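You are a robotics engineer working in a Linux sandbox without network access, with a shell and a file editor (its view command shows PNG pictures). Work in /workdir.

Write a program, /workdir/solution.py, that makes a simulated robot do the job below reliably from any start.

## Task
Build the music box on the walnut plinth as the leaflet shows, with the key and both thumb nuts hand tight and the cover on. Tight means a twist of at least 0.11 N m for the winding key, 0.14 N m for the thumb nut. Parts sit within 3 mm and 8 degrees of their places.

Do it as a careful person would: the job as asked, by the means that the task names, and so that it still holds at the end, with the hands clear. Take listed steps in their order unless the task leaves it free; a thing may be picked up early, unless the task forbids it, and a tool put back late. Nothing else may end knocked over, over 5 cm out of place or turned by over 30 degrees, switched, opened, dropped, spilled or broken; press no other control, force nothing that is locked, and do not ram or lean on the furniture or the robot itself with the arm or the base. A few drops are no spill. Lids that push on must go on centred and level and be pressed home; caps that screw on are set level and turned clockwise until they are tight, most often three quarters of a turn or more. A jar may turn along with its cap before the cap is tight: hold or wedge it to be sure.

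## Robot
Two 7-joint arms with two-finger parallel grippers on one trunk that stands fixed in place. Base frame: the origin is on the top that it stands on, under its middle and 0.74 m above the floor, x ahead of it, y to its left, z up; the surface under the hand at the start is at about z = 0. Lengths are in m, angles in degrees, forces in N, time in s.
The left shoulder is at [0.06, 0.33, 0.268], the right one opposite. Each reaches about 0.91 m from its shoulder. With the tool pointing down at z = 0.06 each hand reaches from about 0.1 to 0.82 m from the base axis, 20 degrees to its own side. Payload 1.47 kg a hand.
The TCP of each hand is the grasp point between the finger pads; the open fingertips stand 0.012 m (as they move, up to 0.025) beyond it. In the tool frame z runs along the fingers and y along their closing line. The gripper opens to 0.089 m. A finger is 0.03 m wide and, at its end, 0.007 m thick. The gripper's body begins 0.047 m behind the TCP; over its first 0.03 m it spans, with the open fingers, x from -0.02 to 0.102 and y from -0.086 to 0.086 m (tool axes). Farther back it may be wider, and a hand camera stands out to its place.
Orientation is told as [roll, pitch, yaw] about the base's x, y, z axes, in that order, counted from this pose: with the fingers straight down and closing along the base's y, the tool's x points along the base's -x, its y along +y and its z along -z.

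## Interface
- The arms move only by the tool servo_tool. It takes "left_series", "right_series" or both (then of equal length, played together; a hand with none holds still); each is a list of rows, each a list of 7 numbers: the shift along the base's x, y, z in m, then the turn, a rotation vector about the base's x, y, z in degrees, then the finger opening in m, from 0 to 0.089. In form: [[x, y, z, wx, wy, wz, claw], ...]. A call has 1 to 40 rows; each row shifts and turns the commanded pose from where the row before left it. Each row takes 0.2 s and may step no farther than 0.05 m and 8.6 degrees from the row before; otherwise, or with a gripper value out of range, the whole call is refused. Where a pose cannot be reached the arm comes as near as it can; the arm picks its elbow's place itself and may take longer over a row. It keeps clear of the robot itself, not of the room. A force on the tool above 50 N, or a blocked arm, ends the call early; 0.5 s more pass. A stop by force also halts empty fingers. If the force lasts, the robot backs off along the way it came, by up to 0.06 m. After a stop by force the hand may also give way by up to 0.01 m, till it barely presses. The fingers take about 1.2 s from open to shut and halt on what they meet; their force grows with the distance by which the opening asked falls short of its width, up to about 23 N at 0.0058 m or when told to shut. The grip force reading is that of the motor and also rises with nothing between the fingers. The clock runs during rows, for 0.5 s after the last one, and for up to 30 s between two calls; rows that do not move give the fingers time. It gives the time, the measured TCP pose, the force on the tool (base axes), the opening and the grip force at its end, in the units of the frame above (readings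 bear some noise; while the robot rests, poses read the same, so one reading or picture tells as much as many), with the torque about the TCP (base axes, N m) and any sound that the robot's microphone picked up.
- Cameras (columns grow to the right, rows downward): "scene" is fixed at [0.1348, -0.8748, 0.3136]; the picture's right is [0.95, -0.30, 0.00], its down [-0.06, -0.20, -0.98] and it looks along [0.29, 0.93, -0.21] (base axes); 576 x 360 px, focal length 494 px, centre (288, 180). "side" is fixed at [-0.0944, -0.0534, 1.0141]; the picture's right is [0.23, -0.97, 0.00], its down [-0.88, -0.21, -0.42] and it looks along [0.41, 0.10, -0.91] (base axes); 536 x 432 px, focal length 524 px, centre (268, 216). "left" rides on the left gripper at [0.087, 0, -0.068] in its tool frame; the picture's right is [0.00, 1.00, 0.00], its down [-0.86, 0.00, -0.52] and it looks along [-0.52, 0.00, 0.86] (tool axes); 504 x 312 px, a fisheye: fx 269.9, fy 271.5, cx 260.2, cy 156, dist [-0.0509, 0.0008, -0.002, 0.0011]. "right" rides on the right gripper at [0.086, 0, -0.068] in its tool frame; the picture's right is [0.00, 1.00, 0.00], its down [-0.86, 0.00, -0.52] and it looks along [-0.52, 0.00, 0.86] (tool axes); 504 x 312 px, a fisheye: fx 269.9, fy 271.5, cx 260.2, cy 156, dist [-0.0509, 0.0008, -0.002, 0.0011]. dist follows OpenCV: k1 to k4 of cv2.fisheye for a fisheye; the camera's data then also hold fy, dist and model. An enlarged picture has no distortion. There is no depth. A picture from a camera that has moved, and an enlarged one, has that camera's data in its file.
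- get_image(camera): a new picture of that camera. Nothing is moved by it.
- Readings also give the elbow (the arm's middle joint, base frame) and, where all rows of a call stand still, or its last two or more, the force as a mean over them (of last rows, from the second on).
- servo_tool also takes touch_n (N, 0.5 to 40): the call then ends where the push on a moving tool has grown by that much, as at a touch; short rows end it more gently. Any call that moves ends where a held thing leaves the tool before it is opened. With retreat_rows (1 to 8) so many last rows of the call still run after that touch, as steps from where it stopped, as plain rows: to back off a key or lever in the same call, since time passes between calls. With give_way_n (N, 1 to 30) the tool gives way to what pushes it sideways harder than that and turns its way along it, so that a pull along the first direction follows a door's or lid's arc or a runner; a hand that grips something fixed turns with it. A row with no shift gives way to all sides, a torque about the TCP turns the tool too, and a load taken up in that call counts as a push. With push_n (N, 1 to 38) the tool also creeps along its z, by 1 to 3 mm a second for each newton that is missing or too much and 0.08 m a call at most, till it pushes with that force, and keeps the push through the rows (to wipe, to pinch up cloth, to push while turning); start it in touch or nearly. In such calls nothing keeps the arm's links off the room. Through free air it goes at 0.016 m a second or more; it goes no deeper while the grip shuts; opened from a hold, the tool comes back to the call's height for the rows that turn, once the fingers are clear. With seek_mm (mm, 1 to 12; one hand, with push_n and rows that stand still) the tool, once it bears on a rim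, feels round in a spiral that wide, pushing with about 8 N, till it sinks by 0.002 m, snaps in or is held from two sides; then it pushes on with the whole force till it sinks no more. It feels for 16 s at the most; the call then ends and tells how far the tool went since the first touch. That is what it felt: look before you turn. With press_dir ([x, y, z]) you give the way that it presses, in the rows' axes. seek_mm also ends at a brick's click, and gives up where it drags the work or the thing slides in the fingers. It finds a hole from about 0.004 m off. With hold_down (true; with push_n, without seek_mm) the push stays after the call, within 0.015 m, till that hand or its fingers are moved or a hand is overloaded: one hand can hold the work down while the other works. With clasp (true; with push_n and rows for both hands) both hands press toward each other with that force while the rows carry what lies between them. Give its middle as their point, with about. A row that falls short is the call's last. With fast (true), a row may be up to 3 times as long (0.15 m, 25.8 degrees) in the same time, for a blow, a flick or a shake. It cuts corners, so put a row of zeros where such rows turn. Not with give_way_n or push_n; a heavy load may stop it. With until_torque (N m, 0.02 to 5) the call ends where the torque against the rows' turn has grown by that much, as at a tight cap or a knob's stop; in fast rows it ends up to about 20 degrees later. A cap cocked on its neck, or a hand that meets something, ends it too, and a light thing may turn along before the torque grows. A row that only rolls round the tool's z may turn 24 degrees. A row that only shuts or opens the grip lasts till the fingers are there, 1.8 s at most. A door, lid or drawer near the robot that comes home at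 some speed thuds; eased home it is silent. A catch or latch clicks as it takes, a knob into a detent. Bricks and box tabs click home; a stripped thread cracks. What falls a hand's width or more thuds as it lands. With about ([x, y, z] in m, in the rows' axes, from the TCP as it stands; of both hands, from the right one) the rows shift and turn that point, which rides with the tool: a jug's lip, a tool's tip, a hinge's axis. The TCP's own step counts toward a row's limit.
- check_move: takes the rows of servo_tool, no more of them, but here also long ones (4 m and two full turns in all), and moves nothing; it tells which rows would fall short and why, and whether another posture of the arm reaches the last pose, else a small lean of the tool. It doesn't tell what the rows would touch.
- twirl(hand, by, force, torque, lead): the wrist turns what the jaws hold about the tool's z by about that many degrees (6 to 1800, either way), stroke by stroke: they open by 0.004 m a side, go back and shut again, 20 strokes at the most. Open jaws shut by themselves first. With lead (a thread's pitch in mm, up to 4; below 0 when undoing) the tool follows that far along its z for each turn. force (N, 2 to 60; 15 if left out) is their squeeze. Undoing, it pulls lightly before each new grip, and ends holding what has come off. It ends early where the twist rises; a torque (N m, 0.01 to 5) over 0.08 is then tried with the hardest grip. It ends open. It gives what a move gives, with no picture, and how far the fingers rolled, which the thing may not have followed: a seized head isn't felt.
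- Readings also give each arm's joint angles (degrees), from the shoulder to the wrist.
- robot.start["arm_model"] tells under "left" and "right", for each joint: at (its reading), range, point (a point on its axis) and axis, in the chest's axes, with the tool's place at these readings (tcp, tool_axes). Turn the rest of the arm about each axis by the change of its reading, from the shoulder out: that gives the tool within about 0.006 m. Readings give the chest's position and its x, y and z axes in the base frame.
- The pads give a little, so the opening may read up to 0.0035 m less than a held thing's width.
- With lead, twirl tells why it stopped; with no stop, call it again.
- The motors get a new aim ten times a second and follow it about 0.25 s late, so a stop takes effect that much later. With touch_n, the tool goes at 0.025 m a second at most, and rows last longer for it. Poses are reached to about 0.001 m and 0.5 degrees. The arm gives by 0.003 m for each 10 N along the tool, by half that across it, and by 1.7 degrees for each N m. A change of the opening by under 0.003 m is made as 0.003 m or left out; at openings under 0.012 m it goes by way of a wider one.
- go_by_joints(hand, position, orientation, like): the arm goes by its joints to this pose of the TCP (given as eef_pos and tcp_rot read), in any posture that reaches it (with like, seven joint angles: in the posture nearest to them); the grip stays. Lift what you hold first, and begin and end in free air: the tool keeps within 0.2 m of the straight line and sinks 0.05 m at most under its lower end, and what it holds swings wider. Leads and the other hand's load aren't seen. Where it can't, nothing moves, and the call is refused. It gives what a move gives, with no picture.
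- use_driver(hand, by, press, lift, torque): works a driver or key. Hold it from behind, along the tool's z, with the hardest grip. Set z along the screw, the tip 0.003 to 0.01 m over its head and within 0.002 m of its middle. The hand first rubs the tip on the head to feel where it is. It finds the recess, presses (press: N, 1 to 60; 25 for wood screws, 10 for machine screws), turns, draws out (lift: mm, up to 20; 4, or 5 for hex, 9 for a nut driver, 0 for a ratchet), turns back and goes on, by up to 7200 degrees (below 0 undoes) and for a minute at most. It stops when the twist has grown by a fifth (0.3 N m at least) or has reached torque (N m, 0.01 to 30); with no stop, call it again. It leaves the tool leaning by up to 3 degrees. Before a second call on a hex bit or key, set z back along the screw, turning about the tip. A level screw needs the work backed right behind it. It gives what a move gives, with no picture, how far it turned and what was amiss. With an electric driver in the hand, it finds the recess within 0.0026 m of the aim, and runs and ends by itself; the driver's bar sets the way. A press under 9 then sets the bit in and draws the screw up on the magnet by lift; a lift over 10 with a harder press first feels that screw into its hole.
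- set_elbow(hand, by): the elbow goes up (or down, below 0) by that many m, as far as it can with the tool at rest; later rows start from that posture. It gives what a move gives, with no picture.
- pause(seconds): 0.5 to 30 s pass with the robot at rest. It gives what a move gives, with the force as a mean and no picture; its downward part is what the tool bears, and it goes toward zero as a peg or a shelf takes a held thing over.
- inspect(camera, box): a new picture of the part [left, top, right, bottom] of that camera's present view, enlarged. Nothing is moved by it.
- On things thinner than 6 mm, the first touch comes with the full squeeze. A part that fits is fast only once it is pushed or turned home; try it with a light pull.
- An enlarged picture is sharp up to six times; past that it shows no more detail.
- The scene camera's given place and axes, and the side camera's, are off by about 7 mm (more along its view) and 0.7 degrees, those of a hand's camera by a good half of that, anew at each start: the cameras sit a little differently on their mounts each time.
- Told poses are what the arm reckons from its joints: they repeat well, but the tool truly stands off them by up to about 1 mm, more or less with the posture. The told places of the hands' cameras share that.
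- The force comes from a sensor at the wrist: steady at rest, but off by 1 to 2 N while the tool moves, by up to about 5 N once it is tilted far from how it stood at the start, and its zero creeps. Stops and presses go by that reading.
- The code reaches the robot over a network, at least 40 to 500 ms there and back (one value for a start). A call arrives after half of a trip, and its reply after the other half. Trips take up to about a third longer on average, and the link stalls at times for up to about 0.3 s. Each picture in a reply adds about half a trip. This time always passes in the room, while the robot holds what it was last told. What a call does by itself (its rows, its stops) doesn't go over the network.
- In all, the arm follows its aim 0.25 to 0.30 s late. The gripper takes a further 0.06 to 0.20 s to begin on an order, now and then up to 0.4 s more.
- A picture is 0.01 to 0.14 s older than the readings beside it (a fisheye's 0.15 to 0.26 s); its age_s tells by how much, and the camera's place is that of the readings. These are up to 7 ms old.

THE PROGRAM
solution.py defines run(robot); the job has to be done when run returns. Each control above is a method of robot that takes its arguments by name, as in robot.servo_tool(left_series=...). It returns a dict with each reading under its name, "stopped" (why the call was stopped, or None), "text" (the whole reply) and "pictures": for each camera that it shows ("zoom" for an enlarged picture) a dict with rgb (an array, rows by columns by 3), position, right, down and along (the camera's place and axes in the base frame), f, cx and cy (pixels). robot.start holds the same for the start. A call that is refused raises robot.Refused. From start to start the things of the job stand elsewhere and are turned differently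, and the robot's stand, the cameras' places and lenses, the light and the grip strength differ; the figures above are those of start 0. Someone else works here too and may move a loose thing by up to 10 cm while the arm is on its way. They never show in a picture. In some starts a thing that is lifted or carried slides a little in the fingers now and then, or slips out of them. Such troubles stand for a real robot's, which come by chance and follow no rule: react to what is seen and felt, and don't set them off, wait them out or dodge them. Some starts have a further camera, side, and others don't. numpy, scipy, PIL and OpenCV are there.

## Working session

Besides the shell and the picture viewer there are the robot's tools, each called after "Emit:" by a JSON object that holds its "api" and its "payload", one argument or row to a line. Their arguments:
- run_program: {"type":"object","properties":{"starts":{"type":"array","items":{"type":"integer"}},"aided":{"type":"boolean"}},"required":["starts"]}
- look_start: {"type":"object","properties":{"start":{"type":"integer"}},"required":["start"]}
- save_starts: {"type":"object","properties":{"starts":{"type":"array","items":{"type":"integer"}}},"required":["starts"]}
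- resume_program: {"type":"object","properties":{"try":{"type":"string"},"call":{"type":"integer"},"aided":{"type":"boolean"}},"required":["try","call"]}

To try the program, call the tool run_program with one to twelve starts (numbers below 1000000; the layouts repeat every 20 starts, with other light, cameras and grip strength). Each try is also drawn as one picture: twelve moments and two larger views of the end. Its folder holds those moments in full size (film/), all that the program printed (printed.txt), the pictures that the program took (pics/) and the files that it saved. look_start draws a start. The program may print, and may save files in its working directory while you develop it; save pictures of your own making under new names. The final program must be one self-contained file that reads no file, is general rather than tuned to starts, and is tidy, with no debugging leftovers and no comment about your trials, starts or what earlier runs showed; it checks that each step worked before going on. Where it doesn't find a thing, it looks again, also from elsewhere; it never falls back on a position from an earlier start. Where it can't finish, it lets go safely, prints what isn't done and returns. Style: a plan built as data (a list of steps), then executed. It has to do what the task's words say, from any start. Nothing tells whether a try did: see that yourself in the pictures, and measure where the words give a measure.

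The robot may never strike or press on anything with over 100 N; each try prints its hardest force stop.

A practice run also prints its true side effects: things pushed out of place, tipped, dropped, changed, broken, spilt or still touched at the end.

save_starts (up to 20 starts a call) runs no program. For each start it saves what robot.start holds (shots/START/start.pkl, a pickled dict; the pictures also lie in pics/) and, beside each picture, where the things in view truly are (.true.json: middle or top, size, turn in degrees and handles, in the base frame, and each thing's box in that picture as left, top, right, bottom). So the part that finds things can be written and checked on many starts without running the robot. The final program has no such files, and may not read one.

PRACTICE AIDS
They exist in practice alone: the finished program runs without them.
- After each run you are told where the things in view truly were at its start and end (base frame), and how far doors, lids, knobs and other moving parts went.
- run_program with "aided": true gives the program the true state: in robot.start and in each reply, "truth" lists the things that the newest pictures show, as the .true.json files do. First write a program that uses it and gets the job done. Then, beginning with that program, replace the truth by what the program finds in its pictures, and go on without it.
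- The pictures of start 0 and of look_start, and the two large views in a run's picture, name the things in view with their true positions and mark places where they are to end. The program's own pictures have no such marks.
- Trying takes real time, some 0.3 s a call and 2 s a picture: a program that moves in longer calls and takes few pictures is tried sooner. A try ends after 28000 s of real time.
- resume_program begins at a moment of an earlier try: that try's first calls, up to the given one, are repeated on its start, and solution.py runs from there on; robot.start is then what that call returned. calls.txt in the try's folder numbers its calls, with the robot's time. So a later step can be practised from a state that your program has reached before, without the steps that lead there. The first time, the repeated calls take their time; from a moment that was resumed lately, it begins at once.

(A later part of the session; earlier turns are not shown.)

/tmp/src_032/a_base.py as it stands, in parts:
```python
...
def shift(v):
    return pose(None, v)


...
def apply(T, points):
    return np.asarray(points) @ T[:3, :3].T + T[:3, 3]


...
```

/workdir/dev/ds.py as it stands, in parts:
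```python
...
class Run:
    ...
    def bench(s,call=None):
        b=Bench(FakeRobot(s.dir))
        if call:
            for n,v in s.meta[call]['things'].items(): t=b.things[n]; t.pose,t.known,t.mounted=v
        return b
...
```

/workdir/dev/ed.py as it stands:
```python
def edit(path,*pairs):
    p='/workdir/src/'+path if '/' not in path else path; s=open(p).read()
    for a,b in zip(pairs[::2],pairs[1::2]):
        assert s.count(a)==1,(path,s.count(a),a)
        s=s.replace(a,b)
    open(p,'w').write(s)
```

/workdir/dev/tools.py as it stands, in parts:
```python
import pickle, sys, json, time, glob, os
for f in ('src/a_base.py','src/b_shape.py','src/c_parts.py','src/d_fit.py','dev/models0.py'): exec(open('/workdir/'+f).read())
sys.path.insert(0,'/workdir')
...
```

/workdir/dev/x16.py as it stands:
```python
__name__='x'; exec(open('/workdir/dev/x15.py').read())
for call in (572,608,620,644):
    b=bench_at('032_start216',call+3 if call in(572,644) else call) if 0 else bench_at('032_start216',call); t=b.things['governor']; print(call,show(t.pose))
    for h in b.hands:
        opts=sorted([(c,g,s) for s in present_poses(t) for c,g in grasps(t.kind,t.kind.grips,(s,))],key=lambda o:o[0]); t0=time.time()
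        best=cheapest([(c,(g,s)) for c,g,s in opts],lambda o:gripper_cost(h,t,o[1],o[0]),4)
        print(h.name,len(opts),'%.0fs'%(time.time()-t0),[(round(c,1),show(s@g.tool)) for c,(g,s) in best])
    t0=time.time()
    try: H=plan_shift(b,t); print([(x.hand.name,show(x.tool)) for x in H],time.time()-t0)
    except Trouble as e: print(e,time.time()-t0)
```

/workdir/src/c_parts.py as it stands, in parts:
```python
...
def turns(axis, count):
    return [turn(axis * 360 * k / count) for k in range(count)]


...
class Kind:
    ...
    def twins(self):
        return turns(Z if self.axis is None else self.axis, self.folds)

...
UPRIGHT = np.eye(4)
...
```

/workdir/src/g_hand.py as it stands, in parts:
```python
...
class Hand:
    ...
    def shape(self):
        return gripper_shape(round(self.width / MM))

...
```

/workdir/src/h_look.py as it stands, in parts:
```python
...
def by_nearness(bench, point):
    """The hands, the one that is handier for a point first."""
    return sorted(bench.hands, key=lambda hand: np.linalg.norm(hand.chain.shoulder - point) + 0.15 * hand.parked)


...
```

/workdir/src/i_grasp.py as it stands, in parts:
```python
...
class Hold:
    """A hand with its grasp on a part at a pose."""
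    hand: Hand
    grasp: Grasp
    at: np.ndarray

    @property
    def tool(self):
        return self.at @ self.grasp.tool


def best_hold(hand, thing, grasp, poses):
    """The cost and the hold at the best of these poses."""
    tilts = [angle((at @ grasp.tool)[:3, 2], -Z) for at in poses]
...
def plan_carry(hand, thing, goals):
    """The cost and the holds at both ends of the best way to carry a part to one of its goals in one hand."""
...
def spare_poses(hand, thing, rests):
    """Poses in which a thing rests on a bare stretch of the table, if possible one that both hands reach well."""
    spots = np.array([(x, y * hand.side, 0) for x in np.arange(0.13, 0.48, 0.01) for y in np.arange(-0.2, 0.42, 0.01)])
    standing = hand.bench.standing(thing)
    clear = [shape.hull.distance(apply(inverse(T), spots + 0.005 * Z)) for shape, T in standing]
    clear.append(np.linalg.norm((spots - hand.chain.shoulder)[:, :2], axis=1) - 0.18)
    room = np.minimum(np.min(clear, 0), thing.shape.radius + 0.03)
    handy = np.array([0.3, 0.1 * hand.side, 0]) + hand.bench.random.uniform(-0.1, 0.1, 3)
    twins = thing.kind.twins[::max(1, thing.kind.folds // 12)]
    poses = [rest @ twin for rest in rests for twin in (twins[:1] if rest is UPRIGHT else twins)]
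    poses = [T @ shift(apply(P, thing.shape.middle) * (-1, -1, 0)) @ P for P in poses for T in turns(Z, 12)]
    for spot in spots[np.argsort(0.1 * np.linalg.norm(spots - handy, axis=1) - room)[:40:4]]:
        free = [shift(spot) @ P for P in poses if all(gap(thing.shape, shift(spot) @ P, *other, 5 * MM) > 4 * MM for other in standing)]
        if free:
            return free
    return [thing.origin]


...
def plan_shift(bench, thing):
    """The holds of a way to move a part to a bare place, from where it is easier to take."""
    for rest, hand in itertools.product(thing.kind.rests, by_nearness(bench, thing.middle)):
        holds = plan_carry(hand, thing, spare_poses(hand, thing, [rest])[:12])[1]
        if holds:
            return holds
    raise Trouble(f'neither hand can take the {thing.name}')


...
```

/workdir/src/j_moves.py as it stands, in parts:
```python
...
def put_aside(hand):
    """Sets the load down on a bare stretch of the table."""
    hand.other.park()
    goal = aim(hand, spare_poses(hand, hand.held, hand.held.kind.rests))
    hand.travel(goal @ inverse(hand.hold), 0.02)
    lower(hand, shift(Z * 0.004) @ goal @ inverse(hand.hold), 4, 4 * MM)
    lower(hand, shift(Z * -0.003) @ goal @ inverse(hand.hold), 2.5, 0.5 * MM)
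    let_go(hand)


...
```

```bash
cd /workdir && cat src/h_look.py && cat dev/dbg.py dev/kin.py
```

```text
# ---------------------------------------------------------------------------
# Looking at things
# ---------------------------------------------------------------------------

SURE, FAINT = 0.4, 0.18    # scores of a match

# The leans of the tool, the best first, with which its slanted camera looks straight down, aslant or from the side.
FROM_ABOVE, ASLANT, FROM_ASIDE = (30, 20, 10, 0), (12, 0, 22), (0, 20, -15)

# The points that the table is surveyed round: first its far side, where the tall leaflet stands, from high up.
FAR_SIDE = ((0.55, 0.12), (0.55, -0.12))
NEAR_SIDE = ((0.4, -0.13), (0.41, -0.38), (0.2, -0.38), (0.16, -0.13), (0.16, 0.13), (0.19, 0.33), (0.4, 0.33), (0.4, 0.1))


def cheapest(options, extra_cost, count=1, slack=0.0):
    """The best few of (cost, option), once a dear extra cost is added; it is only worked out where it can matter."""
    best = []
    for cost, option in sorted(options, key=lambda o: o[0]):
        if len(best) == count and cost + slack >= best[-1][0]:
            break
        cost += extra_cost(option)
        if cost < np.inf:
            best = sorted(best + [(cost, option)], key=lambda o: o[0])[:count]
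    return best


def posture_cost(hand, T):
    Q, costs = hand.postures(T)
    return (costs + np.abs(Q - hand.joints).max(1) / 200).min() if len(Q) else np.inf


def by_nearness(bench, point):
    """The hands, the one that is handier for a point first."""
    return sorted(bench.hands, key=lambda hand: np.linalg.norm(hand.chain.shoulder - point) + 0.15 * hand.parked)


def view_by(hand, point, radius, distance, leans, earlier):
    """Takes the hand's camera to a place unlike the earlier views' and looks at what lies round a point."""
    bench, options = hand.bench, []
    for yaw, lean in itertools.product(range(0, 360, 30), leans):
        T = turn(Z * yaw) @ turn(Y * lean) @ DOWN
        camera = T @ hand.camera
        back = -camera[:3, 2]
        T = shift(point + distance * back - camera[:3, 3]) @ T
        T = shift(back * (hand.raised(T, OVERHEAD + MM) - T)[2, 3] / back[2]) @ T
        alike = sum(max(0, 120 - np.linalg.norm(turn_between(camera, view.camera))) for view in earlier)
        sight = point + np.linspace(0.03, 0.15, 13)[:, None] * back
        hidden = any(shape.hull.distance(apply(inverse(P), sight)).min() < 0 for shape, P in bench.standing()
                     if np.linalg.norm(apply(P, shape.middle) - point) > 0.01)
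        options.append((alike / 20 + 3 * hidden + (lean != leans[0]) + bench.random.random(), T))
    for _, T in cheapest(options, lambda T: posture_cost(hand, T), 4, 0.5):
        try:
            hand.travel(T)
        except NoWay:
            continue
        hand.open_to(WIDE_OPEN)
        return hand.look(point, radius)
    raise NoWay(f'the {hand.name} camera cannot get a view')


def views_of(bench, point, radius, distance, leans, count):
    """Views of a point from several sides, taken by a free hand."""
    for hand in by_nearness(bench, point):
        if not hand.held:
            hand.other.park()
            views = []
            try:
                while len(views) < count:
                    views.append(view_by(hand, point, radius, distance, leans, views))
                return views
            except NoWay:
                continue
    raise NoWay('neither camera can get a view')


def overlook(bench, point, distance, leans, count):
    return views_of(bench, np.array([*point[:2], 0]), 0.56 * distance, distance, leans, count)


def view_of_fingers(hand):
    hand.open_to(WIDE_OPEN)
    view = hand.look(hand.pose[:3, 3], 0.08)
    view.blockers = []
    return view


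def calibrate(hand):
    """Finds how the camera truly sits on the hand, and its colour cast, from how it sees the open fingers."""
    view = view_of_fingers(hand)
    seen = fit(OPEN_FINGERS, hand.pose, [view], (10, 7, 5, 3, 2, 1, 0.7, 0.5), stiffness(6, 1))
    if edge_score(OPEN_FINGERS, seen, [view]) < SURE:
        return False
    grey = sample(view.smooth(3), view.project(apply(seen, OPEN_FINGERS.inner_points[0][1]))[0][None])[0]
    hand.camera, hand.cast = inverse(seen) @ view.camera, hand.cast + np.median(grey, 0) * (0, 1, 1)
    return True


def tune(hand, point):
    """Corrects the camera's place on the hand until its views of the things round a point, from far and near, agree."""
    bench, views = hand.bench, []
    hand.other.park()
    for radius, distance, leans in ((0.2, 0.36, FROM_ABOVE), (0.1, 0.22, FROM_ASIDE)) * 3:
        views.append(view_by(hand, point, radius, distance, leans, views))
    sights = [(OPEN_FINGERS, hand.pose, stiffness(1e-3, 1e-3), [view_of_fingers(hand)] * 10)]
    for thing in bench.things.values():
        others = bench.standing(thing)
        if thing.known and thing.kind not in (LEAFLET, COVER) and in_sight(thing.shape, thing.pose, views, others) > 1:
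            score, T = refined(thing.kind, [thing.pose], views, others)[0]
            sights += [(thing.shape, T, leeway(thing.kind), views)] * bool(score > FAINT)
    moved = fit_camera(sights, bench.standing())
    if len(sights) < 3 or np.linalg.norm(turn_between(np.eye(4), moved)) > 2.5:
        return False
    hand.camera = hand.camera @ moved
    return True


def still_there(bench, thing, views):
    """False if the views should show a thing at its place and do not. Where they show it well, its pose is corrected."""
    kind, others = bench.looks(thing)
    if in_sight(kind.shape, thing.pose, views, others) < 0.9:
        return True
    score, T = refined(kind, [thing.pose], views, others)[0]
    if score > SURE and not thing.mounted:
        bench.place(thing, T)
    return score > thing.kind.plain


def take_stock(bench, views, names=KINDS):
    """Searches the views for the things whose places are unknown or doubtful."""
    chart, held = functools.cache(lambda grain: Chart(views, grain)), [hand.held for hand in bench.hands]
    things = [t for t in map(bench.things.get, names) if t not in held and (t is bench.plinth or not t.mounted)]
    sought = [(t, t.known) for t in things if not (t.known and still_there(bench, t, views))]
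    for thing, was_known in sought:
        bench.forget(thing)
        kind, others = bench.looks(thing)
        options = [(FAINT, None)]
        if was_known:
            options = [(max(thing.kind.plain, refined(kind, [thing.pose], views, others)[0][0] + 0.1), thing.pose)]
        guesses = chart(kind.shape.grain).guesses(kind, 8, thing.likelihood)
        for _, T in refined(kind, guesses, views, others)[:3]:
            score, T = turned_right(kind, T, views, others)
            if not was_known or np.linalg.norm(apply(T, thing.shape.middle) - thing.middle) < 0.16:
                options.append((score * thing.likelihood(T), T))
        T = max(options, key=lambda option: option[0])[1]
        if T is not None:
            bench.place(thing, T)


def survey(bench):
    """Looks over the whole table."""
    views = []
    for spots, distance, names in ((FAR_SIDE, 0.5, ['leaflet']), (NEAR_SIDE, 0.36, KINDS)):
        for spot in spots:
            with contextlib.suppress(NoWay):
                views += overlook(bench, spot + bench.random.uniform(-0.015, 0.015, 2), distance, FROM_ABOVE, 1)
        if not views:
            raise NoWay('neither camera can look over the table')
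        take_stock(bench, views, names)


def look_round(bench, thing):
    """Looks over the place where a thing was last, and its neighbours."""
    take_stock(bench, overlook(bench, thing.middle, 0.36, ASLANT, 2))


def study(bench, thing):
    """Measures a thing's pose from close by; tells whether it is there."""
    kind, others = bench.looks(thing)
    radius = thing.shape.radius + 0.02
    views = views_of(bench, thing.middle, radius, 0.16 + 0.7 * radius, FROM_ASIDE, 2)
    T = refined(kind, [thing.pose] + Chart(views).guesses(kind, 3, thing.likelihood), views, others)[0][1]
    score, T = turned_right(kind, T, views, others)
    if score < thing.kind.plain:
        thing.misses.append(thing.middle)
        return False
    bench.place(thing, T)
    return True


def locate(bench, thing):
    """Measures a thing's pose, searching ever more widely if it is not where it was."""
    for searches in range(5):
        if thing.known and study(bench, thing):
            return
        bench.forget(thing)
        if searches < 2:
            look_round(bench, thing)
        elif searches < 4:
            survey(bench)
    raise Trouble(f'the {thing.name} is not found')


def track(hand, thing, radius, prior):
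    """Corrects a thing's pose from one more view; tells whether it is there."""
    bench, view = hand.bench, hand.look(thing.middle, radius)
    load = [(hand.held.shape, hand.pose @ hand.hold)] if hand.held else []
    T = fit(thing.shape, thing.pose, [view], (3, 2, 1, 0.7), prior, bench.standing(thing) + load)
    kind, others = bench.looks(thing)
    if edge_score(kind.shape, T, [view], others + load) < thing.kind.plain:
        return False
    bench.place(thing, T)
    return True


def look_at_load(hand):
    """Measures how the held thing sits in the fingers, where it may have slid or swung, or spun on its round knob."""
    shape = hand.held.shape
    view = hand.look(apply(hand.pose @ hand.hold, shape.middle), shape.radius + 0.01)
    tool = hand.pose
    prior, pads = stiffness((1, 0.15, 1.5), (0.5, 4, 0.5), tool[:3, :3]), Z * (fingertip(hand.width / MM) - 5) * MM
    slips = [shift(Z * slide * MM) @ turn(Y * swing, pads) @ hand.hold for slide in (0, 3, 6) for swing in (0, 5, -5, 12, -12)]
    if hand.held.kind is COVER:
        slips += [slip @ turn(Z * spin) for slip in slips[:6:5] for spin in (4, -4, 8, -8, 12, -12, 16, -16, 21, -21)]
    options = []
    for k, slip in enumerate(slips):
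        T = fit(shape, tool @ slip, [view], (3, 2, 1, 0.7), prior)
        options.append((edge_score(shape, T, [view]) - 0.03 * bool(k), T))
    score, T = max(options, key=lambda option: option[0])
    if score < hand.held.kind.plain:
        raise Trouble(f'the {hand.held.name} is not seen in the fingers')
    hand.hold = inverse(tool) @ T


# ======== development only ========
import time, pickle, os, sys, traceback
from PIL import Image
np.set_printoptions(precision=2,suppress=True,linewidth=200)
def show(T): return f"{np.round(T[:3,3]/MM,1)} {np.round(Rotation.from_matrix(T[:3,:3]).as_euler('xyz',degrees=True),1)}"
TRUE={'plinth':'walnut plinth','cylinder':'pinned cylinder','governor':'fan governor','comb':'steel comb','cover':'clear cover','leaflet':'music box leaflet','first thumb nut':'thumb nut','second thumb nut':'thumb nut'}
class DBG: n=0; t0=time.time(); bench=None; calls=0; truth=[]; score=None; views=[]; last=None; start=None; resume=None; stop=None
def log(*a):
    with open('log.txt','a') as f: print('[%4d %4.0f %4.0f]'%(DBG.calls,DBG.bench.readings['time_s'] if DBG.bench else 0,time.time()-DBG.t0),*a,file=f)
def overlay(v,items):
    im=v.rgb.copy()
    for sh,T in items:
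        i=sh.visible(apply(inverse(T),v.eye)); P=apply(T,sh.points[i]); P=P[v.unblocked(P)][::2]; uv=v.project(P)[0]
        for x,y in np.round(uv[v.inside(uv,1)]).astype(int): im[y,x]=(0,255,255); im[y,x+1]=(0,255,255)
    return im
def snap(tag,views,items):
    Image.fromarray(np.hstack([overlay(v,items) for v in views])).save(f'f{DBG.calls:04d}_{tag.replace(" ","_")}.jpg',quality=85)
def versus(t,T=None):
    T=t.pose if T is None else T
    m=apply(T,{'plinth':[0,0,.03],'leaflet':[0,0,.1325]}.get(t.name,t.shape.middle)); c=[x for x in DBG.truth if x['name']==TRUE.get(t.name,t.name)]
    if not c: return ''
    x=min(c,key=lambda x:np.linalg.norm(m-x['centre'])); yaw=np.degrees(np.arctan2(T[1,0],T[0,0]))
    return f"ERR {np.round((m-x['centre'])/MM,1)} yaw {(yaw-x['yaw']+180)%360-180:.0f} tilt {angle(T[:3,2],Z):.0f}/{x['tilt']}"
_call=Bench.call
def call(self,control,**k):
    DBG.bench=self; DBG.calls+=1
    try: r=_call(self,control,**k)
    except NoWay as e: DBG.calls-=1; log('!REFUSED',control,k.get('hand'),np.round(k.get('like',0)).astype(int),'' if 'no way' in str(e) else e); raise
    if r.get('truth') and control=='inspect':
        names={x['name'] for x in r['truth']}; DBG.truth=[x for x in DBG.truth if x['name'] not in names]+list(r['truth'])
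    if control in('servo_tool','go_by_joints','twirl'):
        h=k.get('hand') or ('left' if 'left_series' in k else 'right'); H=[x for x in self.hands if x.name==h][0]
        extra={a:b for a,b in k.items() if a in('touch_n','push_n','until_torque','seek_mm','by','torque','lead')}
        rows=k.get(h+'_series'); d=np.round(np.sum(rows,0)[:6]*[1e3,1e3,1e3,1,1,1],1) if rows else ''
        log('.',control[:5],h[0],len(rows) if rows else '',d,extra or '','->',np.round(np.array(r[h+'_eef_pos'])*1e3,1),r[h+'_tcp_rot'],'F',r[h+'_force'],'Tz',r[h+'_wrist_torque'][2],'w %.1f'%(r[h+'_grip_width']*1e3),'q',np.round(r[h+'_joint angles']).astype(int),'room %.0f'%(1e3*H.room(H.joints[None],False)[0]),(r['stopped'] or '')[:70],*[l for l in r['text'].split('\n') if not l.startswith(("stopped","left joints","right joints","left_",'right_','chest','time_s','truth'))])
    elif control=='pause': log('. pause',*[(h.name[0],r[h.name+'_force'],r[h.name+'_wrist_torque'][2]) for h in self.hands if h.opening==0])
    return r
Bench.call=call
_look=Hand.look
def look(self,point,radius):
    v=_look(self,point,radius); v.call=DBG.calls; DBG.last=v
    meta=dict(call=DBG.calls,f=v.f,cx=v.centre[0]+.5,cy=v.centre[1]+.5,camera=v.camera,cast=self.cast,hands=[(round(h.width/MM),h.pose,h.held and h.held.name,h.hold) for h in self.bench.hands],hand=self.name,truth=DBG.truth,things={n:(t.pose,t.known,t.mounted) for n,t in self.bench.things.items()})
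    with open('views.pkl','ab') as f: pickle.dump(meta,f)
    return v
Hand.look=look
_edge_score=edge_score
def edge_score(*a,**k):
    DBG.score=_edge_score(*a,**k); DBG.scored=a; return DBG.score
_turned_right=turned_right
def turned_right(kind,T,views,others):
    r=_turned_right(kind,T,views,others); DBG.tr=(r,kind,views); return r
_study=study
def study(bench,thing):
    before=thing.middle; ok=_study(bench,thing); (s,T),kind,views=DBG.tr
    log('STUDY' if ok else '!STUDY',thing.name,'%.2f'%s,show(T),'moved %.1f'%(np.linalg.norm(apply(T,thing.shape.middle)-before)/MM),versus(thing,T),[v.call for v in views]); snap('study_'+thing.name,views,[(kind.shape,T)]); return ok
_take_stock=take_stock
def take_stock(bench,views,names=KINDS):
    old={n:(t.pose,t.known) for n,t in bench.things.items()}; _take_stock(bench,views,names); log('STOCK',[v.call for v in views])
    for n in names:
        t=bench.things[n]
        if t.mounted and n!='plinth' or t in [h.held for h in bench.hands]: continue
        if not t.known: log('!  missing',n)
        elif not old[n][1] or np.linalg.norm(apply(old[n][0],t.shape.middle)-t.middle)>0.004:
            kind,others=bench.looks(t); log('   found' if not old[n][1] else '!  moved',n,'%.2f'%merit(kind.shape,t.pose,views,others),show(t.pose),versus(t))
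        else:
            e=versus(t)
            if e and np.linalg.norm(eval(','.join(e[e.index('['):e.index(']')+1].replace('[ ','[').split()).replace('[,','[').replace(',]',']')))>8: log('!  stale',n,e)
    for k in range(0,len(views),4): snap(f'stock{k}',views[k:k+4],bench.standing())
_track=track
def track(hand,thing,radius,prior):
    T0=thing.pose; ok=_track(hand,thing,radius,prior); T=DBG.scored[1]; o=offset(T0,T,thing.shape.middle)
    log('track' if ok else '!track',thing.name,'%.2f'%DBG.score,'moved',np.round(o[:3]/MM,1),np.round(np.degrees(o[3:]),1),versus(thing,T)); snap('track_'+thing.name,[DBG.last],[(thing.shape,T)]); return ok
_look_at_load=look_at_load
def look_at_load(hand):
    h0=hand.hold; t=hand.held
    try: _look_at_load(hand)
    finally:
        if hand.held:
            T=hand.pose@hand.hold; o=offset(h0,hand.hold,t.shape.middle)
            log('load',t.name,'%.2f'%_edge_score(t.shape,T,[DBG.last]),'moved',np.round(o[:3]/MM,1),np.round(np.degrees(o[3:]),1),versus(t,T)); snap('load_'+t.name,[DBG.last],[(t.shape,T)])
_plan_fetch=plan_fetch
def plan_fetch(bench,thing,goals):
    H=_plan_fetch(bench,thing,goals); log('PLAN',thing.name,H and [(h.hand.name[0],round(h.grasp.width/MM),'tilt %.0f'%angle(h.tool[:3,2],-Z)) for h in H]); return H
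_calibrate=calibrate
def calibrate(hand):
    c=hand.camera; ok=_calibrate(hand); o=offset(c,hand.camera,np.zeros(3)); log('CAL' if ok else '!CAL',hand.name,'%.2f'%DBG.score,o[:3]/MM,np.degrees(o[3:])); return ok
_tune=tune
def tune(hand,point):
    c=hand.camera; ok=_tune(hand,point); o=offset(np.eye(4),inverse(c)@hand.camera,np.zeros(3)); log('TUNE' if ok else '!TUNE',hand.name,o[:3]/MM,np.degrees(o[3:])); return ok
_fits=Mount.fits
def fits(self,bench,highest):
    r=_fits(self,bench,highest); t=bench.things[self.part]; o=offset(self.nearest_goal(bench),t.pose,t.shape.middle)
    if np.linalg.norm(o[:3])<0.05: log('SEAT' if r else '!SEAT',self.part,np.round(o[:3]/MM,1),np.round(np.degrees(o[3:]),1))
    return r
Mount.fits=fits
def save(bench,index):
    pickle.dump({'step':index,'calls':DBG.calls,'things':{n:(t.pose,t.known,t.mounted,t.misses) for n,t in bench.things.items()},'hands':[(h.camera,h.cast,h.opening,h.held and h.held.name,h.hold,h.gripped,h.parked) for h in bench.hands],'readings':{k:v for k,v in bench.readings.items() if k!='pictures'}},open(f'state{DBG.calls:04d}.pkl','wb'))
def restore(bench,path):
    S=pickle.load(open(path,'rb')); DBG.calls=S['calls']
    for n,v in S['things'].items(): t=bench.things[n]; t.pose,t.known,t.mounted,t.misses=v
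    for h,(m,c,o,held,hold,g,p) in zip(bench.hands,S['hands']): h.camera,h.cast,h.opening,h.held,h.hold,h.gripped,h.parked=m,c,o,held and bench.things[held],hold,g,p
    return S
_print=print
def print(*a,**k):
    if 'file' in k: return _print(*a,**k)
    log('!!',*a); _print(*a,**k)
def _wrap(cls):
    inner=cls.attempt
    def attempt(self,bench):
        index=[str(s) for s in _make_plan()].index(str(self)); save(bench,index); log('==',self); return inner(self,bench)
    cls.attempt=attempt
for _c in (Calibrate,Survey,Tune,Measure,Mount,Tighten,Recheck): _wrap(_c)
_make_plan=make_plan
def make_plan(): return _make_plan()[DBG.first:DBG.stop]
DBG.first=0
_init=Bench.__init__
def init(self,robot):
    if DBG.resume:
        now=robot.start; robot.start=pickle.load(open(os.path.dirname(DBG.resume)+'/start.pkl','rb')); _init(self,robot)
        S=restore(self,DBG.resume); DBG.first=S['step']; self.readings=now if 'left_eef_pos' in now else S['readings']
    else: _init(self,robot)
    pickle.dump(robot.start,open('start.pkl','wb')); DBG.bench=self
Bench.__init__=init
# kinematic stand-in: no vision, no contact
exec(open('/workdir/dev/ds.py').read())
import copy
def truth_of(s):
    out={}
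    for f in glob.glob(f'/workdir/shots/{s}/pics/*.true.json'):
        for t in json.load(open(f))['things']: out[t['name'],tuple(t['centre'])]=t
    return list(out.values())
def from_truth(bench,truth):
    truth=list(truth)
    for n,t in bench.things.items():
        x=[x for x in truth if x['name']==TRUE.get(n,n)][0]; truth.remove(x); mid=np.array({'plinth':[0,0,.03],'leaflet':[0,0,.1325]}.get(n,t.shape.middle))
        R=turn(Z*x['yaw'])
        if x['tilt']>20: R=R@(turn(X*x['tilt']) if n!='governor' else turn(Y*90) if x['centre'][2]<0.01 or 0.0135<x['centre'][2]<0.017 else turn(X*90))
        t.pose=shift(np.array(x['centre']))@R@shift(-mid); t.known=True
class Kin:
    class Refused(Exception): pass
    def __init__(s,n): s.start=pickle.load(open(f'/workdir/shots/{n}/start.pkl','rb')); s.r={k:v for k,v in s.start.items() if k!='pictures'}; s.warn=[]; s.n=0; s.via=0
    def set(s,h,q):
        T=h.chain.tools(q[None])[0]; s.r=dict(s.r); s.r[h.name+'_joint angles']=q; s.r[h.name+'_eef_pos']=T[:3,3]
        s.r[h.name+'_tcp_rot']=Rotation.from_matrix(T[:3,:3]@DOWN[:3,:3]).as_euler('xyz',degrees=True); s.r['stopped']=None
        room=h.room(q[None],False)[0]
        if room<0: s.warn.append(f'{s.step}: {h.name} room {room*1e3:.0f}')
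    def servo_tool(s,left_series=None,right_series=None,**k):
        h=s.bench.hands[left_series is None]; T=h.pose; q=h.joints; s.n+=1
        for row in left_series or right_series:
            T=shift(row[:3])@turn(row[3:6],T[:3,3])@T; (q,),ok=h.chain.solve(T,[q])
        if not ok[0]: s.warn.append(f'{s.step}: {h.name} glide falls short {np.round(q)}')
        s.set(h,q); s.r[h.name+'_grip_width']=max(row[6],s.widths.get(h.name,0)); return s.r
    def go_by_joints(s,hand,position,orientation,like): s.n+=1; s.set(s.bench.hands[hand=='right'],np.array(like)); return s.r
    def pause(s,seconds): s.r['stopped']=None; return s.r
class Dummy: pass
def _look(self,point,radius): v=Dummy(); v.camera=self.pose@self.camera; return v
Hand.look=_look
def take_stock(bench,views,names=KINDS): pass
def study(bench,thing):
    radius=thing.shape.radius+0.02; views_of(bench,thing.middle,radius,0.16+0.7*radius,FROM_ASIDE,2); return True
def track(hand,thing,radius,prior): return True
def look_at_load(hand): pass
def calibrate(hand): return True
def tune(hand,point): return True
def twirl(hand,twist): hand.glide(shift(Z*-0.007)@hand.pose); return True
def wind(hand,twist): hand.roll(100-hand.wound); hand.roll(-180); hand.glide(shift(Z*-0.003)@hand.pose); return True
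_close_on=close_on
def close_on(hand,thing,grasp,back,prior): hand.bench.robot.widths[hand.name]=grasp.width; _close_on(hand,thing,grasp,back,prior)
_put=put
def put(hand,host,seat,entry,stop): _put(hand,host,seat,entry,stop); hand.glide(shift(Z*(stop-height_over(hand,host,seat)))@hand.pose)
_lower=lower
def lower(hand,target,touch=4.0,pace=MM): return False if pace==0.5*MM else _lower(hand,target,touch,5*MM)
_plan_fetch=plan_fetch
def plan_fetch(bench,thing,goals):
    t0=time.time(); H=_plan_fetch(bench,thing,goals); bench.robot.plans.append(thing.name.split()[-1][:4]+':'+(''.join(f"{h.hand.name[0]}{angle(h.tool[:3,2],-Z):.0f}" for h in H[::len(H)-1]) + '*'*(len(H)>2) if H else 'NONE')+'(%.0fs)'%(time.time()-t0)); return H
def simulate(n,change=None):
    robot=Kin(n); robot.widths={}; robot.plans=[]; bench=robot.bench=Bench(robot); from_truth(bench,truth_of(n)); t0=time.time(); said=[]
    if change: change(bench)
    global print
    real=print; print=lambda s: said.append(s)
    try:
        for step in make_plan():
            robot.step=str(step); ok=carry_out(step,bench)
            if not ok: said.append('FAILED '+str(step)); break
    finally: print=real
    print(n,'%.0fs'%(time.time()-t0),' '.join(robot.plans),flush=True)
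    for s in said+sorted(set(robot.warn)): print('    ',s,flush=True)
    return bench
if __name__=='__main__':
    for n in map(int,sys.argv[1:]): simulate(n)
```

```bash
cd /workdir && python3 - <<'EOF'
exec(open('/workdir/dev/ed.py').read())
edit('c_parts.py', '''    @property
    def floors(self):''', '''    @property
    def all_rests(self):
        """The ways it can lie on a flat, with each side up that looks the same."""
        return [rest @ twin for rest in self.rests for twin in self.twins[::self.folds if rest is UPRIGHT else max(1, self.folds // 12)]]

    @property
    def floors(self):''')
edit('i_grasp.py', '''    twins = thing.kind.twins[::max(1, thing.kind.folds // 12)]
    poses = [rest @ twin for rest in rests for twin in (twins[:1] if rest is UPRIGHT else twins)]
    poses = [T @ shift(apply(P, thing.shape.middle) * (-1, -1, 0)) @ P for P in poses for T in turns(Z, 12)]
''', '''    poses = [T @ shift(apply(rest, thing.shape.middle) * (-1, -1, 0)) @ rest for rest in rests for T in turns(Z, 12)]
''', '''    for rest, hand in itertools.product(thing.kind.rests, by_nearness(bench, thing.middle)):
        holds = plan_carry(hand, thing, spare_poses(hand, thing, [rest])[:12])[1]
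        if holds:
''', '''    for rest in thing.kind.all_rests:
        plans = [plan_carry(hand, thing, spare_poses(hand, thing, [rest])) for hand in bench.hands]
        holds = min(plans, key=lambda plan: plan[0] + bench.random.random())[1]
        if holds:
''')
edit('j_moves.py', 'hand.held.kind.rests))', 'hand.held.kind.all_rests))')
EOF
grep -n "rests" src/*.py; cat dev/ds.py | head -40; ./build.sh dev/dbg.py; OMP_NUM_THREADS=1 python3 dev/x16.py
```

```text
src/c_parts.py:120:    rests: tuple = (np.eye(4),)
src/c_parts.py:128:    def all_rests(self):
src/c_parts.py:130:        return [rest @ twin for rest in self.rests for twin in self.twins[::self.folds if rest is UPRIGHT else max(1, self.folds // 12)]]
src/c_parts.py:140:        rotvecs = np.outer((90, 180, 270), Z) if not self.grips else 180 * np.eye(3) if len(self.rests) > 1 else [180 * Z]
src/c_parts.py:160:            rests=(UPRIGHT, lying(X * 180, 10), lying(X * 90, 6.8)))
src/e_find.py:89:        for rest in kind.rests:
src/i_grasp.py:30:    """(cost, grasp) that come from above at each of the poses and keep the fingertips off what the part rests on."""
src/i_grasp.py:161:def spare_poses(hand, thing, rests):
src/i_grasp.py:162:    """Poses in which a thing rests on a bare stretch of the table, if possible one that both hands reach well."""
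src/i_grasp.py:169:    poses = [T @ shift(apply(rest, thing.shape.middle) * (-1, -1, 0)) @ rest for rest in rests for T in turns(Z, 12)]
src/i_grasp.py:190:    for rest in thing.kind.all_rests:
src/j_moves.py:103:    goal = aim(hand, spare_poses(hand, hand.held, hand.held.kind.all_rests))
import pickle, sys, json, time, glob, os
for f in sorted(glob.glob('/workdir/src/*.py')): exec(open(f).read())
from PIL import Image
np.set_printoptions(precision=2,suppress=True,linewidth=190)
def show(T): return f"{np.round(T[:3,3]/MM,1)} {np.round(Rotation.from_matrix(T[:3,:3]).as_euler('xyz',degrees=True),1)}"
TRUE={'plinth':'walnut plinth','cylinder':'pinned cylinder','governor':'fan governor','comb':'steel comb','cover':'clear cover','leaflet':'music box leaflet','first thumb nut':'thumb nut','second thumb nut':'thumb nut'}
class FakeRobot:
    class Refused(Exception): pass
    def __init__(s,d): s.start=pickle.load(open(d+'/start.pkl','rb'))
class Run:
    def __init__(s,pat):
        s.dir=d=sorted(glob.glob('/workdir/runs/'+pat))[-1]; s.meta={}; pics=sorted(glob.glob(d+'/pics/*_zoom.png'),key=lambda p:int(os.path.basename(p).split('_')[0]))
        with open(d+'/views.pkl','rb') as f:
            M=[]
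            while f.peek(1): M.append(pickle.load(f))
        for m,p in zip(M,pics[len(pics)-len(M):]): m['path']=p; s.meta[m['call']]=m
        if os.path.exists(d+'/sets.pkl'): s.sets=pickle.load(open(d+'/sets.pkl','rb'))
        s.tune=pickle.load(open(d+'/tune.pkl','rb')) if os.path.exists(d+'/tune.pkl') and os.environ.get('TUNED') else {}
        s.truth=M[-1]['truth']
    def cast(s,h):
        if not hasattr(s,'casts'): s.casts={}
        if h not in s.casts:
            hi=int(h=='right'); C=[c for c in sorted(s.meta) if s.meta[c]['hand']==h]; m=s.meta[C[0]]; l=s.meta[C[-1]]
            v=View(dict(m,rgb=np.array(Image.open(m['path']).convert('RGB'))),inverse(l['hands'][hi][1])@l['camera'],np.zeros(3),[])
            s.casts[h]=np.median(sample(v.smooth(3),v.project(OPEN_FINGERS.inner_points[0][1])[0][None])[0],0)*(0,1,1)
        return s.casts[h]
    def view(s,call):
        m=s.meta[call]; v=View(dict(m,rgb=np.array(Image.open(m['path']).convert('RGB'))),m['camera']@s.tune.get(m['hand'],np.eye(4)),m['cast'] if 'cast' in m else s.cast(m['hand']),[(gripper_shape(w),T) for w,T,_,_ in m['hands']]); v.call=call; return v
    def views(s,calls): return [s.view(c) for c in calls]
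    def bench(s,call=None):
        b=Bench(FakeRobot(s.dir))
        if call:
            for n,v in s.meta[call]['things'].items(): t=b.things[n]; t.pose,t.known,t.mounted=v
        return b
def err(truth,t,T=None):
    T=t.pose if T is None else T
    m=apply(T,{'plinth':[0,0,.03],'leaflet':[0,0,.1325]}.get(t.name,t.shape.middle)); c=[x for x in truth if x['name']==TRUE.get(t.name,t.name)]
    if not c: return np.zeros(3),0,0
    x=min(c,key=lambda x:np.linalg.norm(m-x['centre'])); yaw=np.degrees(np.arctan2(T[1,0],T[0,0])); k=t.kind
    per=360/(k.folds if k.axis is Z else 1); dy=0 if per<20 else (yaw-x['yaw']+per/2)%per-per/2
572 [177.6 333.7   4.4] [ 98.  -88.5 -97. ]
left 276 1s [(np.float64(10.9), '[168.3 332.9  26.9] [-178.3   29.8    1.9]'), (np.float64(11.1), '[164.8 332.9  26.9] [-178.3   29.8    1.9]'), (np.float64(11.2), '[171.5 333.   26.7] [-178.2   37.3    2.2]'), (np.float64(11.4), '[167.8 332.9  26.7] [-178.2   37.3    2.2]')]
right 276 1s [(np.float64(7.6), '[169.4 333.   26.6] [-178.4   22.3    1.6]'), (np.float64(8.2), '[165.1 332.9  26.6] [-178.4   22.3    1.6]'), (np.float64(8.6), '[161.8 332.8  26.6] [-178.4   22.3    1.6]'), (np.float64(8.6), '[169.8 333.   27.5] [-178.4   22.3    1.6]')]
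[('right', '[169.4 333.   26.7] [-178.4   22.3    1.6]'), ('right', '[ 148.9 -110.    29.3] [180.   22.5  -0. ]')] 5.777656078338623
608 [175.1 332.3   4.8] [  14.3   87.9 -163.7]
left 292 1s [(np.float64(10.8), '[166.5 332.2  27.4] [179.4  32.    1.7]'), (np.float64(11.0), '[163.  332.   27.4] [179.4  32.    1.7]'), (np.float64(11.3), '[165.8 332.1  27. ] [179.3  39.5   1.6]'), (np.float64(11.4), '[169.7 332.3  27. ] [179.3  39.5   1.6]')]
right 292 1s [(np.float64(7.8), '[167.8 332.2  27.3] [179.4  24.5   1.8]'), (np.float64(8.2), '[163.4 332.   27.3] [179.4  24.5   1.8]'), (np.float64(8.7), '[160.1 331.9  27.3] [179.4  24.5   1.8]'), (np.float64(8.9), '[168.2 332.2  28.2] [179.4  24.5   1.8]')]
[('right', '[167.8 332.2  27.4] [179.4  24.5   1.8]'), ('right', '[ 377.7 -124.5   29.3] [180.   22.5 -30. ]')] 5.505322456359863
620 [175.8 332.3   6.5] [-29.5 -89.6  31.6]
left 276 1s [(np.float64(11.0), '[166.7 332.   29.1] [179.8  30.3   1.9]'), (np.float64(11.2), '[163.3 331.9  29.1] [179.8  30.3   1.9]'), (np.float64(11.3), '[170.  332.1  28.9] [179.8  37.8   1.9]'), (np.float64(11.3), '[166.2 332.   28.9] [179.8  37.8   1.9]')]
right 276 1s [(np.float64(7.8), '[167.9 332.1  28.9] [179.8  22.8   1.9]'), (np.float64(8.2), '[163.5 331.9  28.9] [179.8  22.8   1.9]'), (np.float64(8.6), '[160.3 331.8  28.9] [179.8  22.8   1.9]'), (np.float64(8.7), '[168.2 332.1  29.7] [179.8  22.8   1.9]')]
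[('right', '[167.9 332.1  28.9] [179.8  22.8   1.9]'), ('right', '[ 377.7 -104.5   29.3] [180.   22.5 -30. ]')] 5.593743801116943
644 [175.9 332.4   6.6] [ 45.6 -89.7 -43.9]
left 276 1s [(np.float64(10.9), '[166.8 332.   29.1] [-179.7   30.2    1.8]'), (np.float64(11.3), '[170.  332.1  28.9] [-179.7   37.7    1.8]'), (np.float64(11.3), '[166.2 332.   28.9] [-179.7   37.7    1.8]'), (np.float64(11.4), '[163.3 331.9  29.1] [-179.7   30.2    1.8]')]
right 276 1s [(np.float64(7.7), '[167.9 332.1  28.9] [-179.8   22.7    1.7]'), (np.float64(8.3), '[163.6 331.9  28.9] [-179.8   22.7    1.7]'), (np.float64(8.7), '[160.3 331.8  28.9] [-179.8   22.7    1.7]'), (np.float64(8.7), '[168.2 332.1  29.7] [-179.8   22.7    1.7]')]
[('right', '[167.9 332.1  28.9] [-179.8   22.7    1.7]'), ('right', '[ 377.7 -124.5   29.3] [180.   22.5 -30. ]')] 4.2018232345581055
```

```bash
cd /workdir && ls shots | tr '\n' ' '; export OMP_NUM_THREADS=1; (python3 dev/kin.py 0 3 7 9 11 1 2 4 5 6 > /tmp/kinA.txt 2>&1 &) ; (python3 dev/kin.py 12 13 16 8 10 14 15 17 18 19 > /tmp/kinB.txt 2>&1 &); sleep 570; cat /tmp/kinA.txt /tmp/kinB.txt
```

```text
0 1 10 11 12 13 14 15 16 17 18 19 2 3 4 5 6 7 8 9 0 121s bedp:l0l0(0s) barr:r0r0(24s) key:l6r0*(30s) cyli:r0r0(0s) gove:r0r0(13s) comb:r0r0(1s) nut:r8r8(7s) nut:r15r15(12s) cove:r0r0(2s)
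     mounting the winding key: left room -12
3 139s bedp:r0r0(1s) barr:r0r0(33s) key:r0r0(0s) cyli:l0l0(23s) gove:r15r15(17s) comb:r15r15(10s) nut:r8r8(5s) nut:r23r23(18s) cove:r0r0(0s)
7 141s bedp:l0l0(0s) barr:l8l8(15s) key:r7l0*(45s) cyli:r0l0*(31s) gove:l8l8(4s) comb:r0r0(1s) nut:r15r15(11s) nut:r15r15(7s) cove:r0r0(0s)
9 139s bedp:l0l0(1s) barr:r8r8(34s) key:r0l0*(38s) cyli:r0r0(1s) gove:l8l8(3s) comb:r0r0(2s) nut:r23r23(20s) nut:r23r23(13s) cove:r0r0(0s)
     tightening the winding key: left room -4
12 155s bedp:l0l0(1s) barr:r8r8(54s) key:r0l0*(28s) cyli:r0r0(0s) gove:r0r0(11s) comb:r0r0(1s) nut:r8r8(5s) nut:r15r15(18s) cove:r0r0(2s)
13 146s bedp:l0l0(11s) barr:l8l8(27s) key:r1l0*(14s) cyli:l0l15(3s) gove:NONE(40s) gove:r0r0(3s) comb:r0r0(0s) nut:r8r8(3s) nut:r8r8(4s) cove:r0r0(0s) cove:r0r0(0s)
     While mounting the governor: the governor has to be taken from another place.
     While mounting the cover: the right arm finds no free way.
16 195s bedp:l0l0(1s) barr:r8r8(48s) key:r0l0*(28s) cyli:l0l0(15s) gove:NONE(8s) gove:l0r0*(16s) comb:r0r0(3s) nut:r8r8(16s) nut:r23r23(22s) cove:r0r0(0s)
     While mounting the governor: the governor has to be taken from another place.
```

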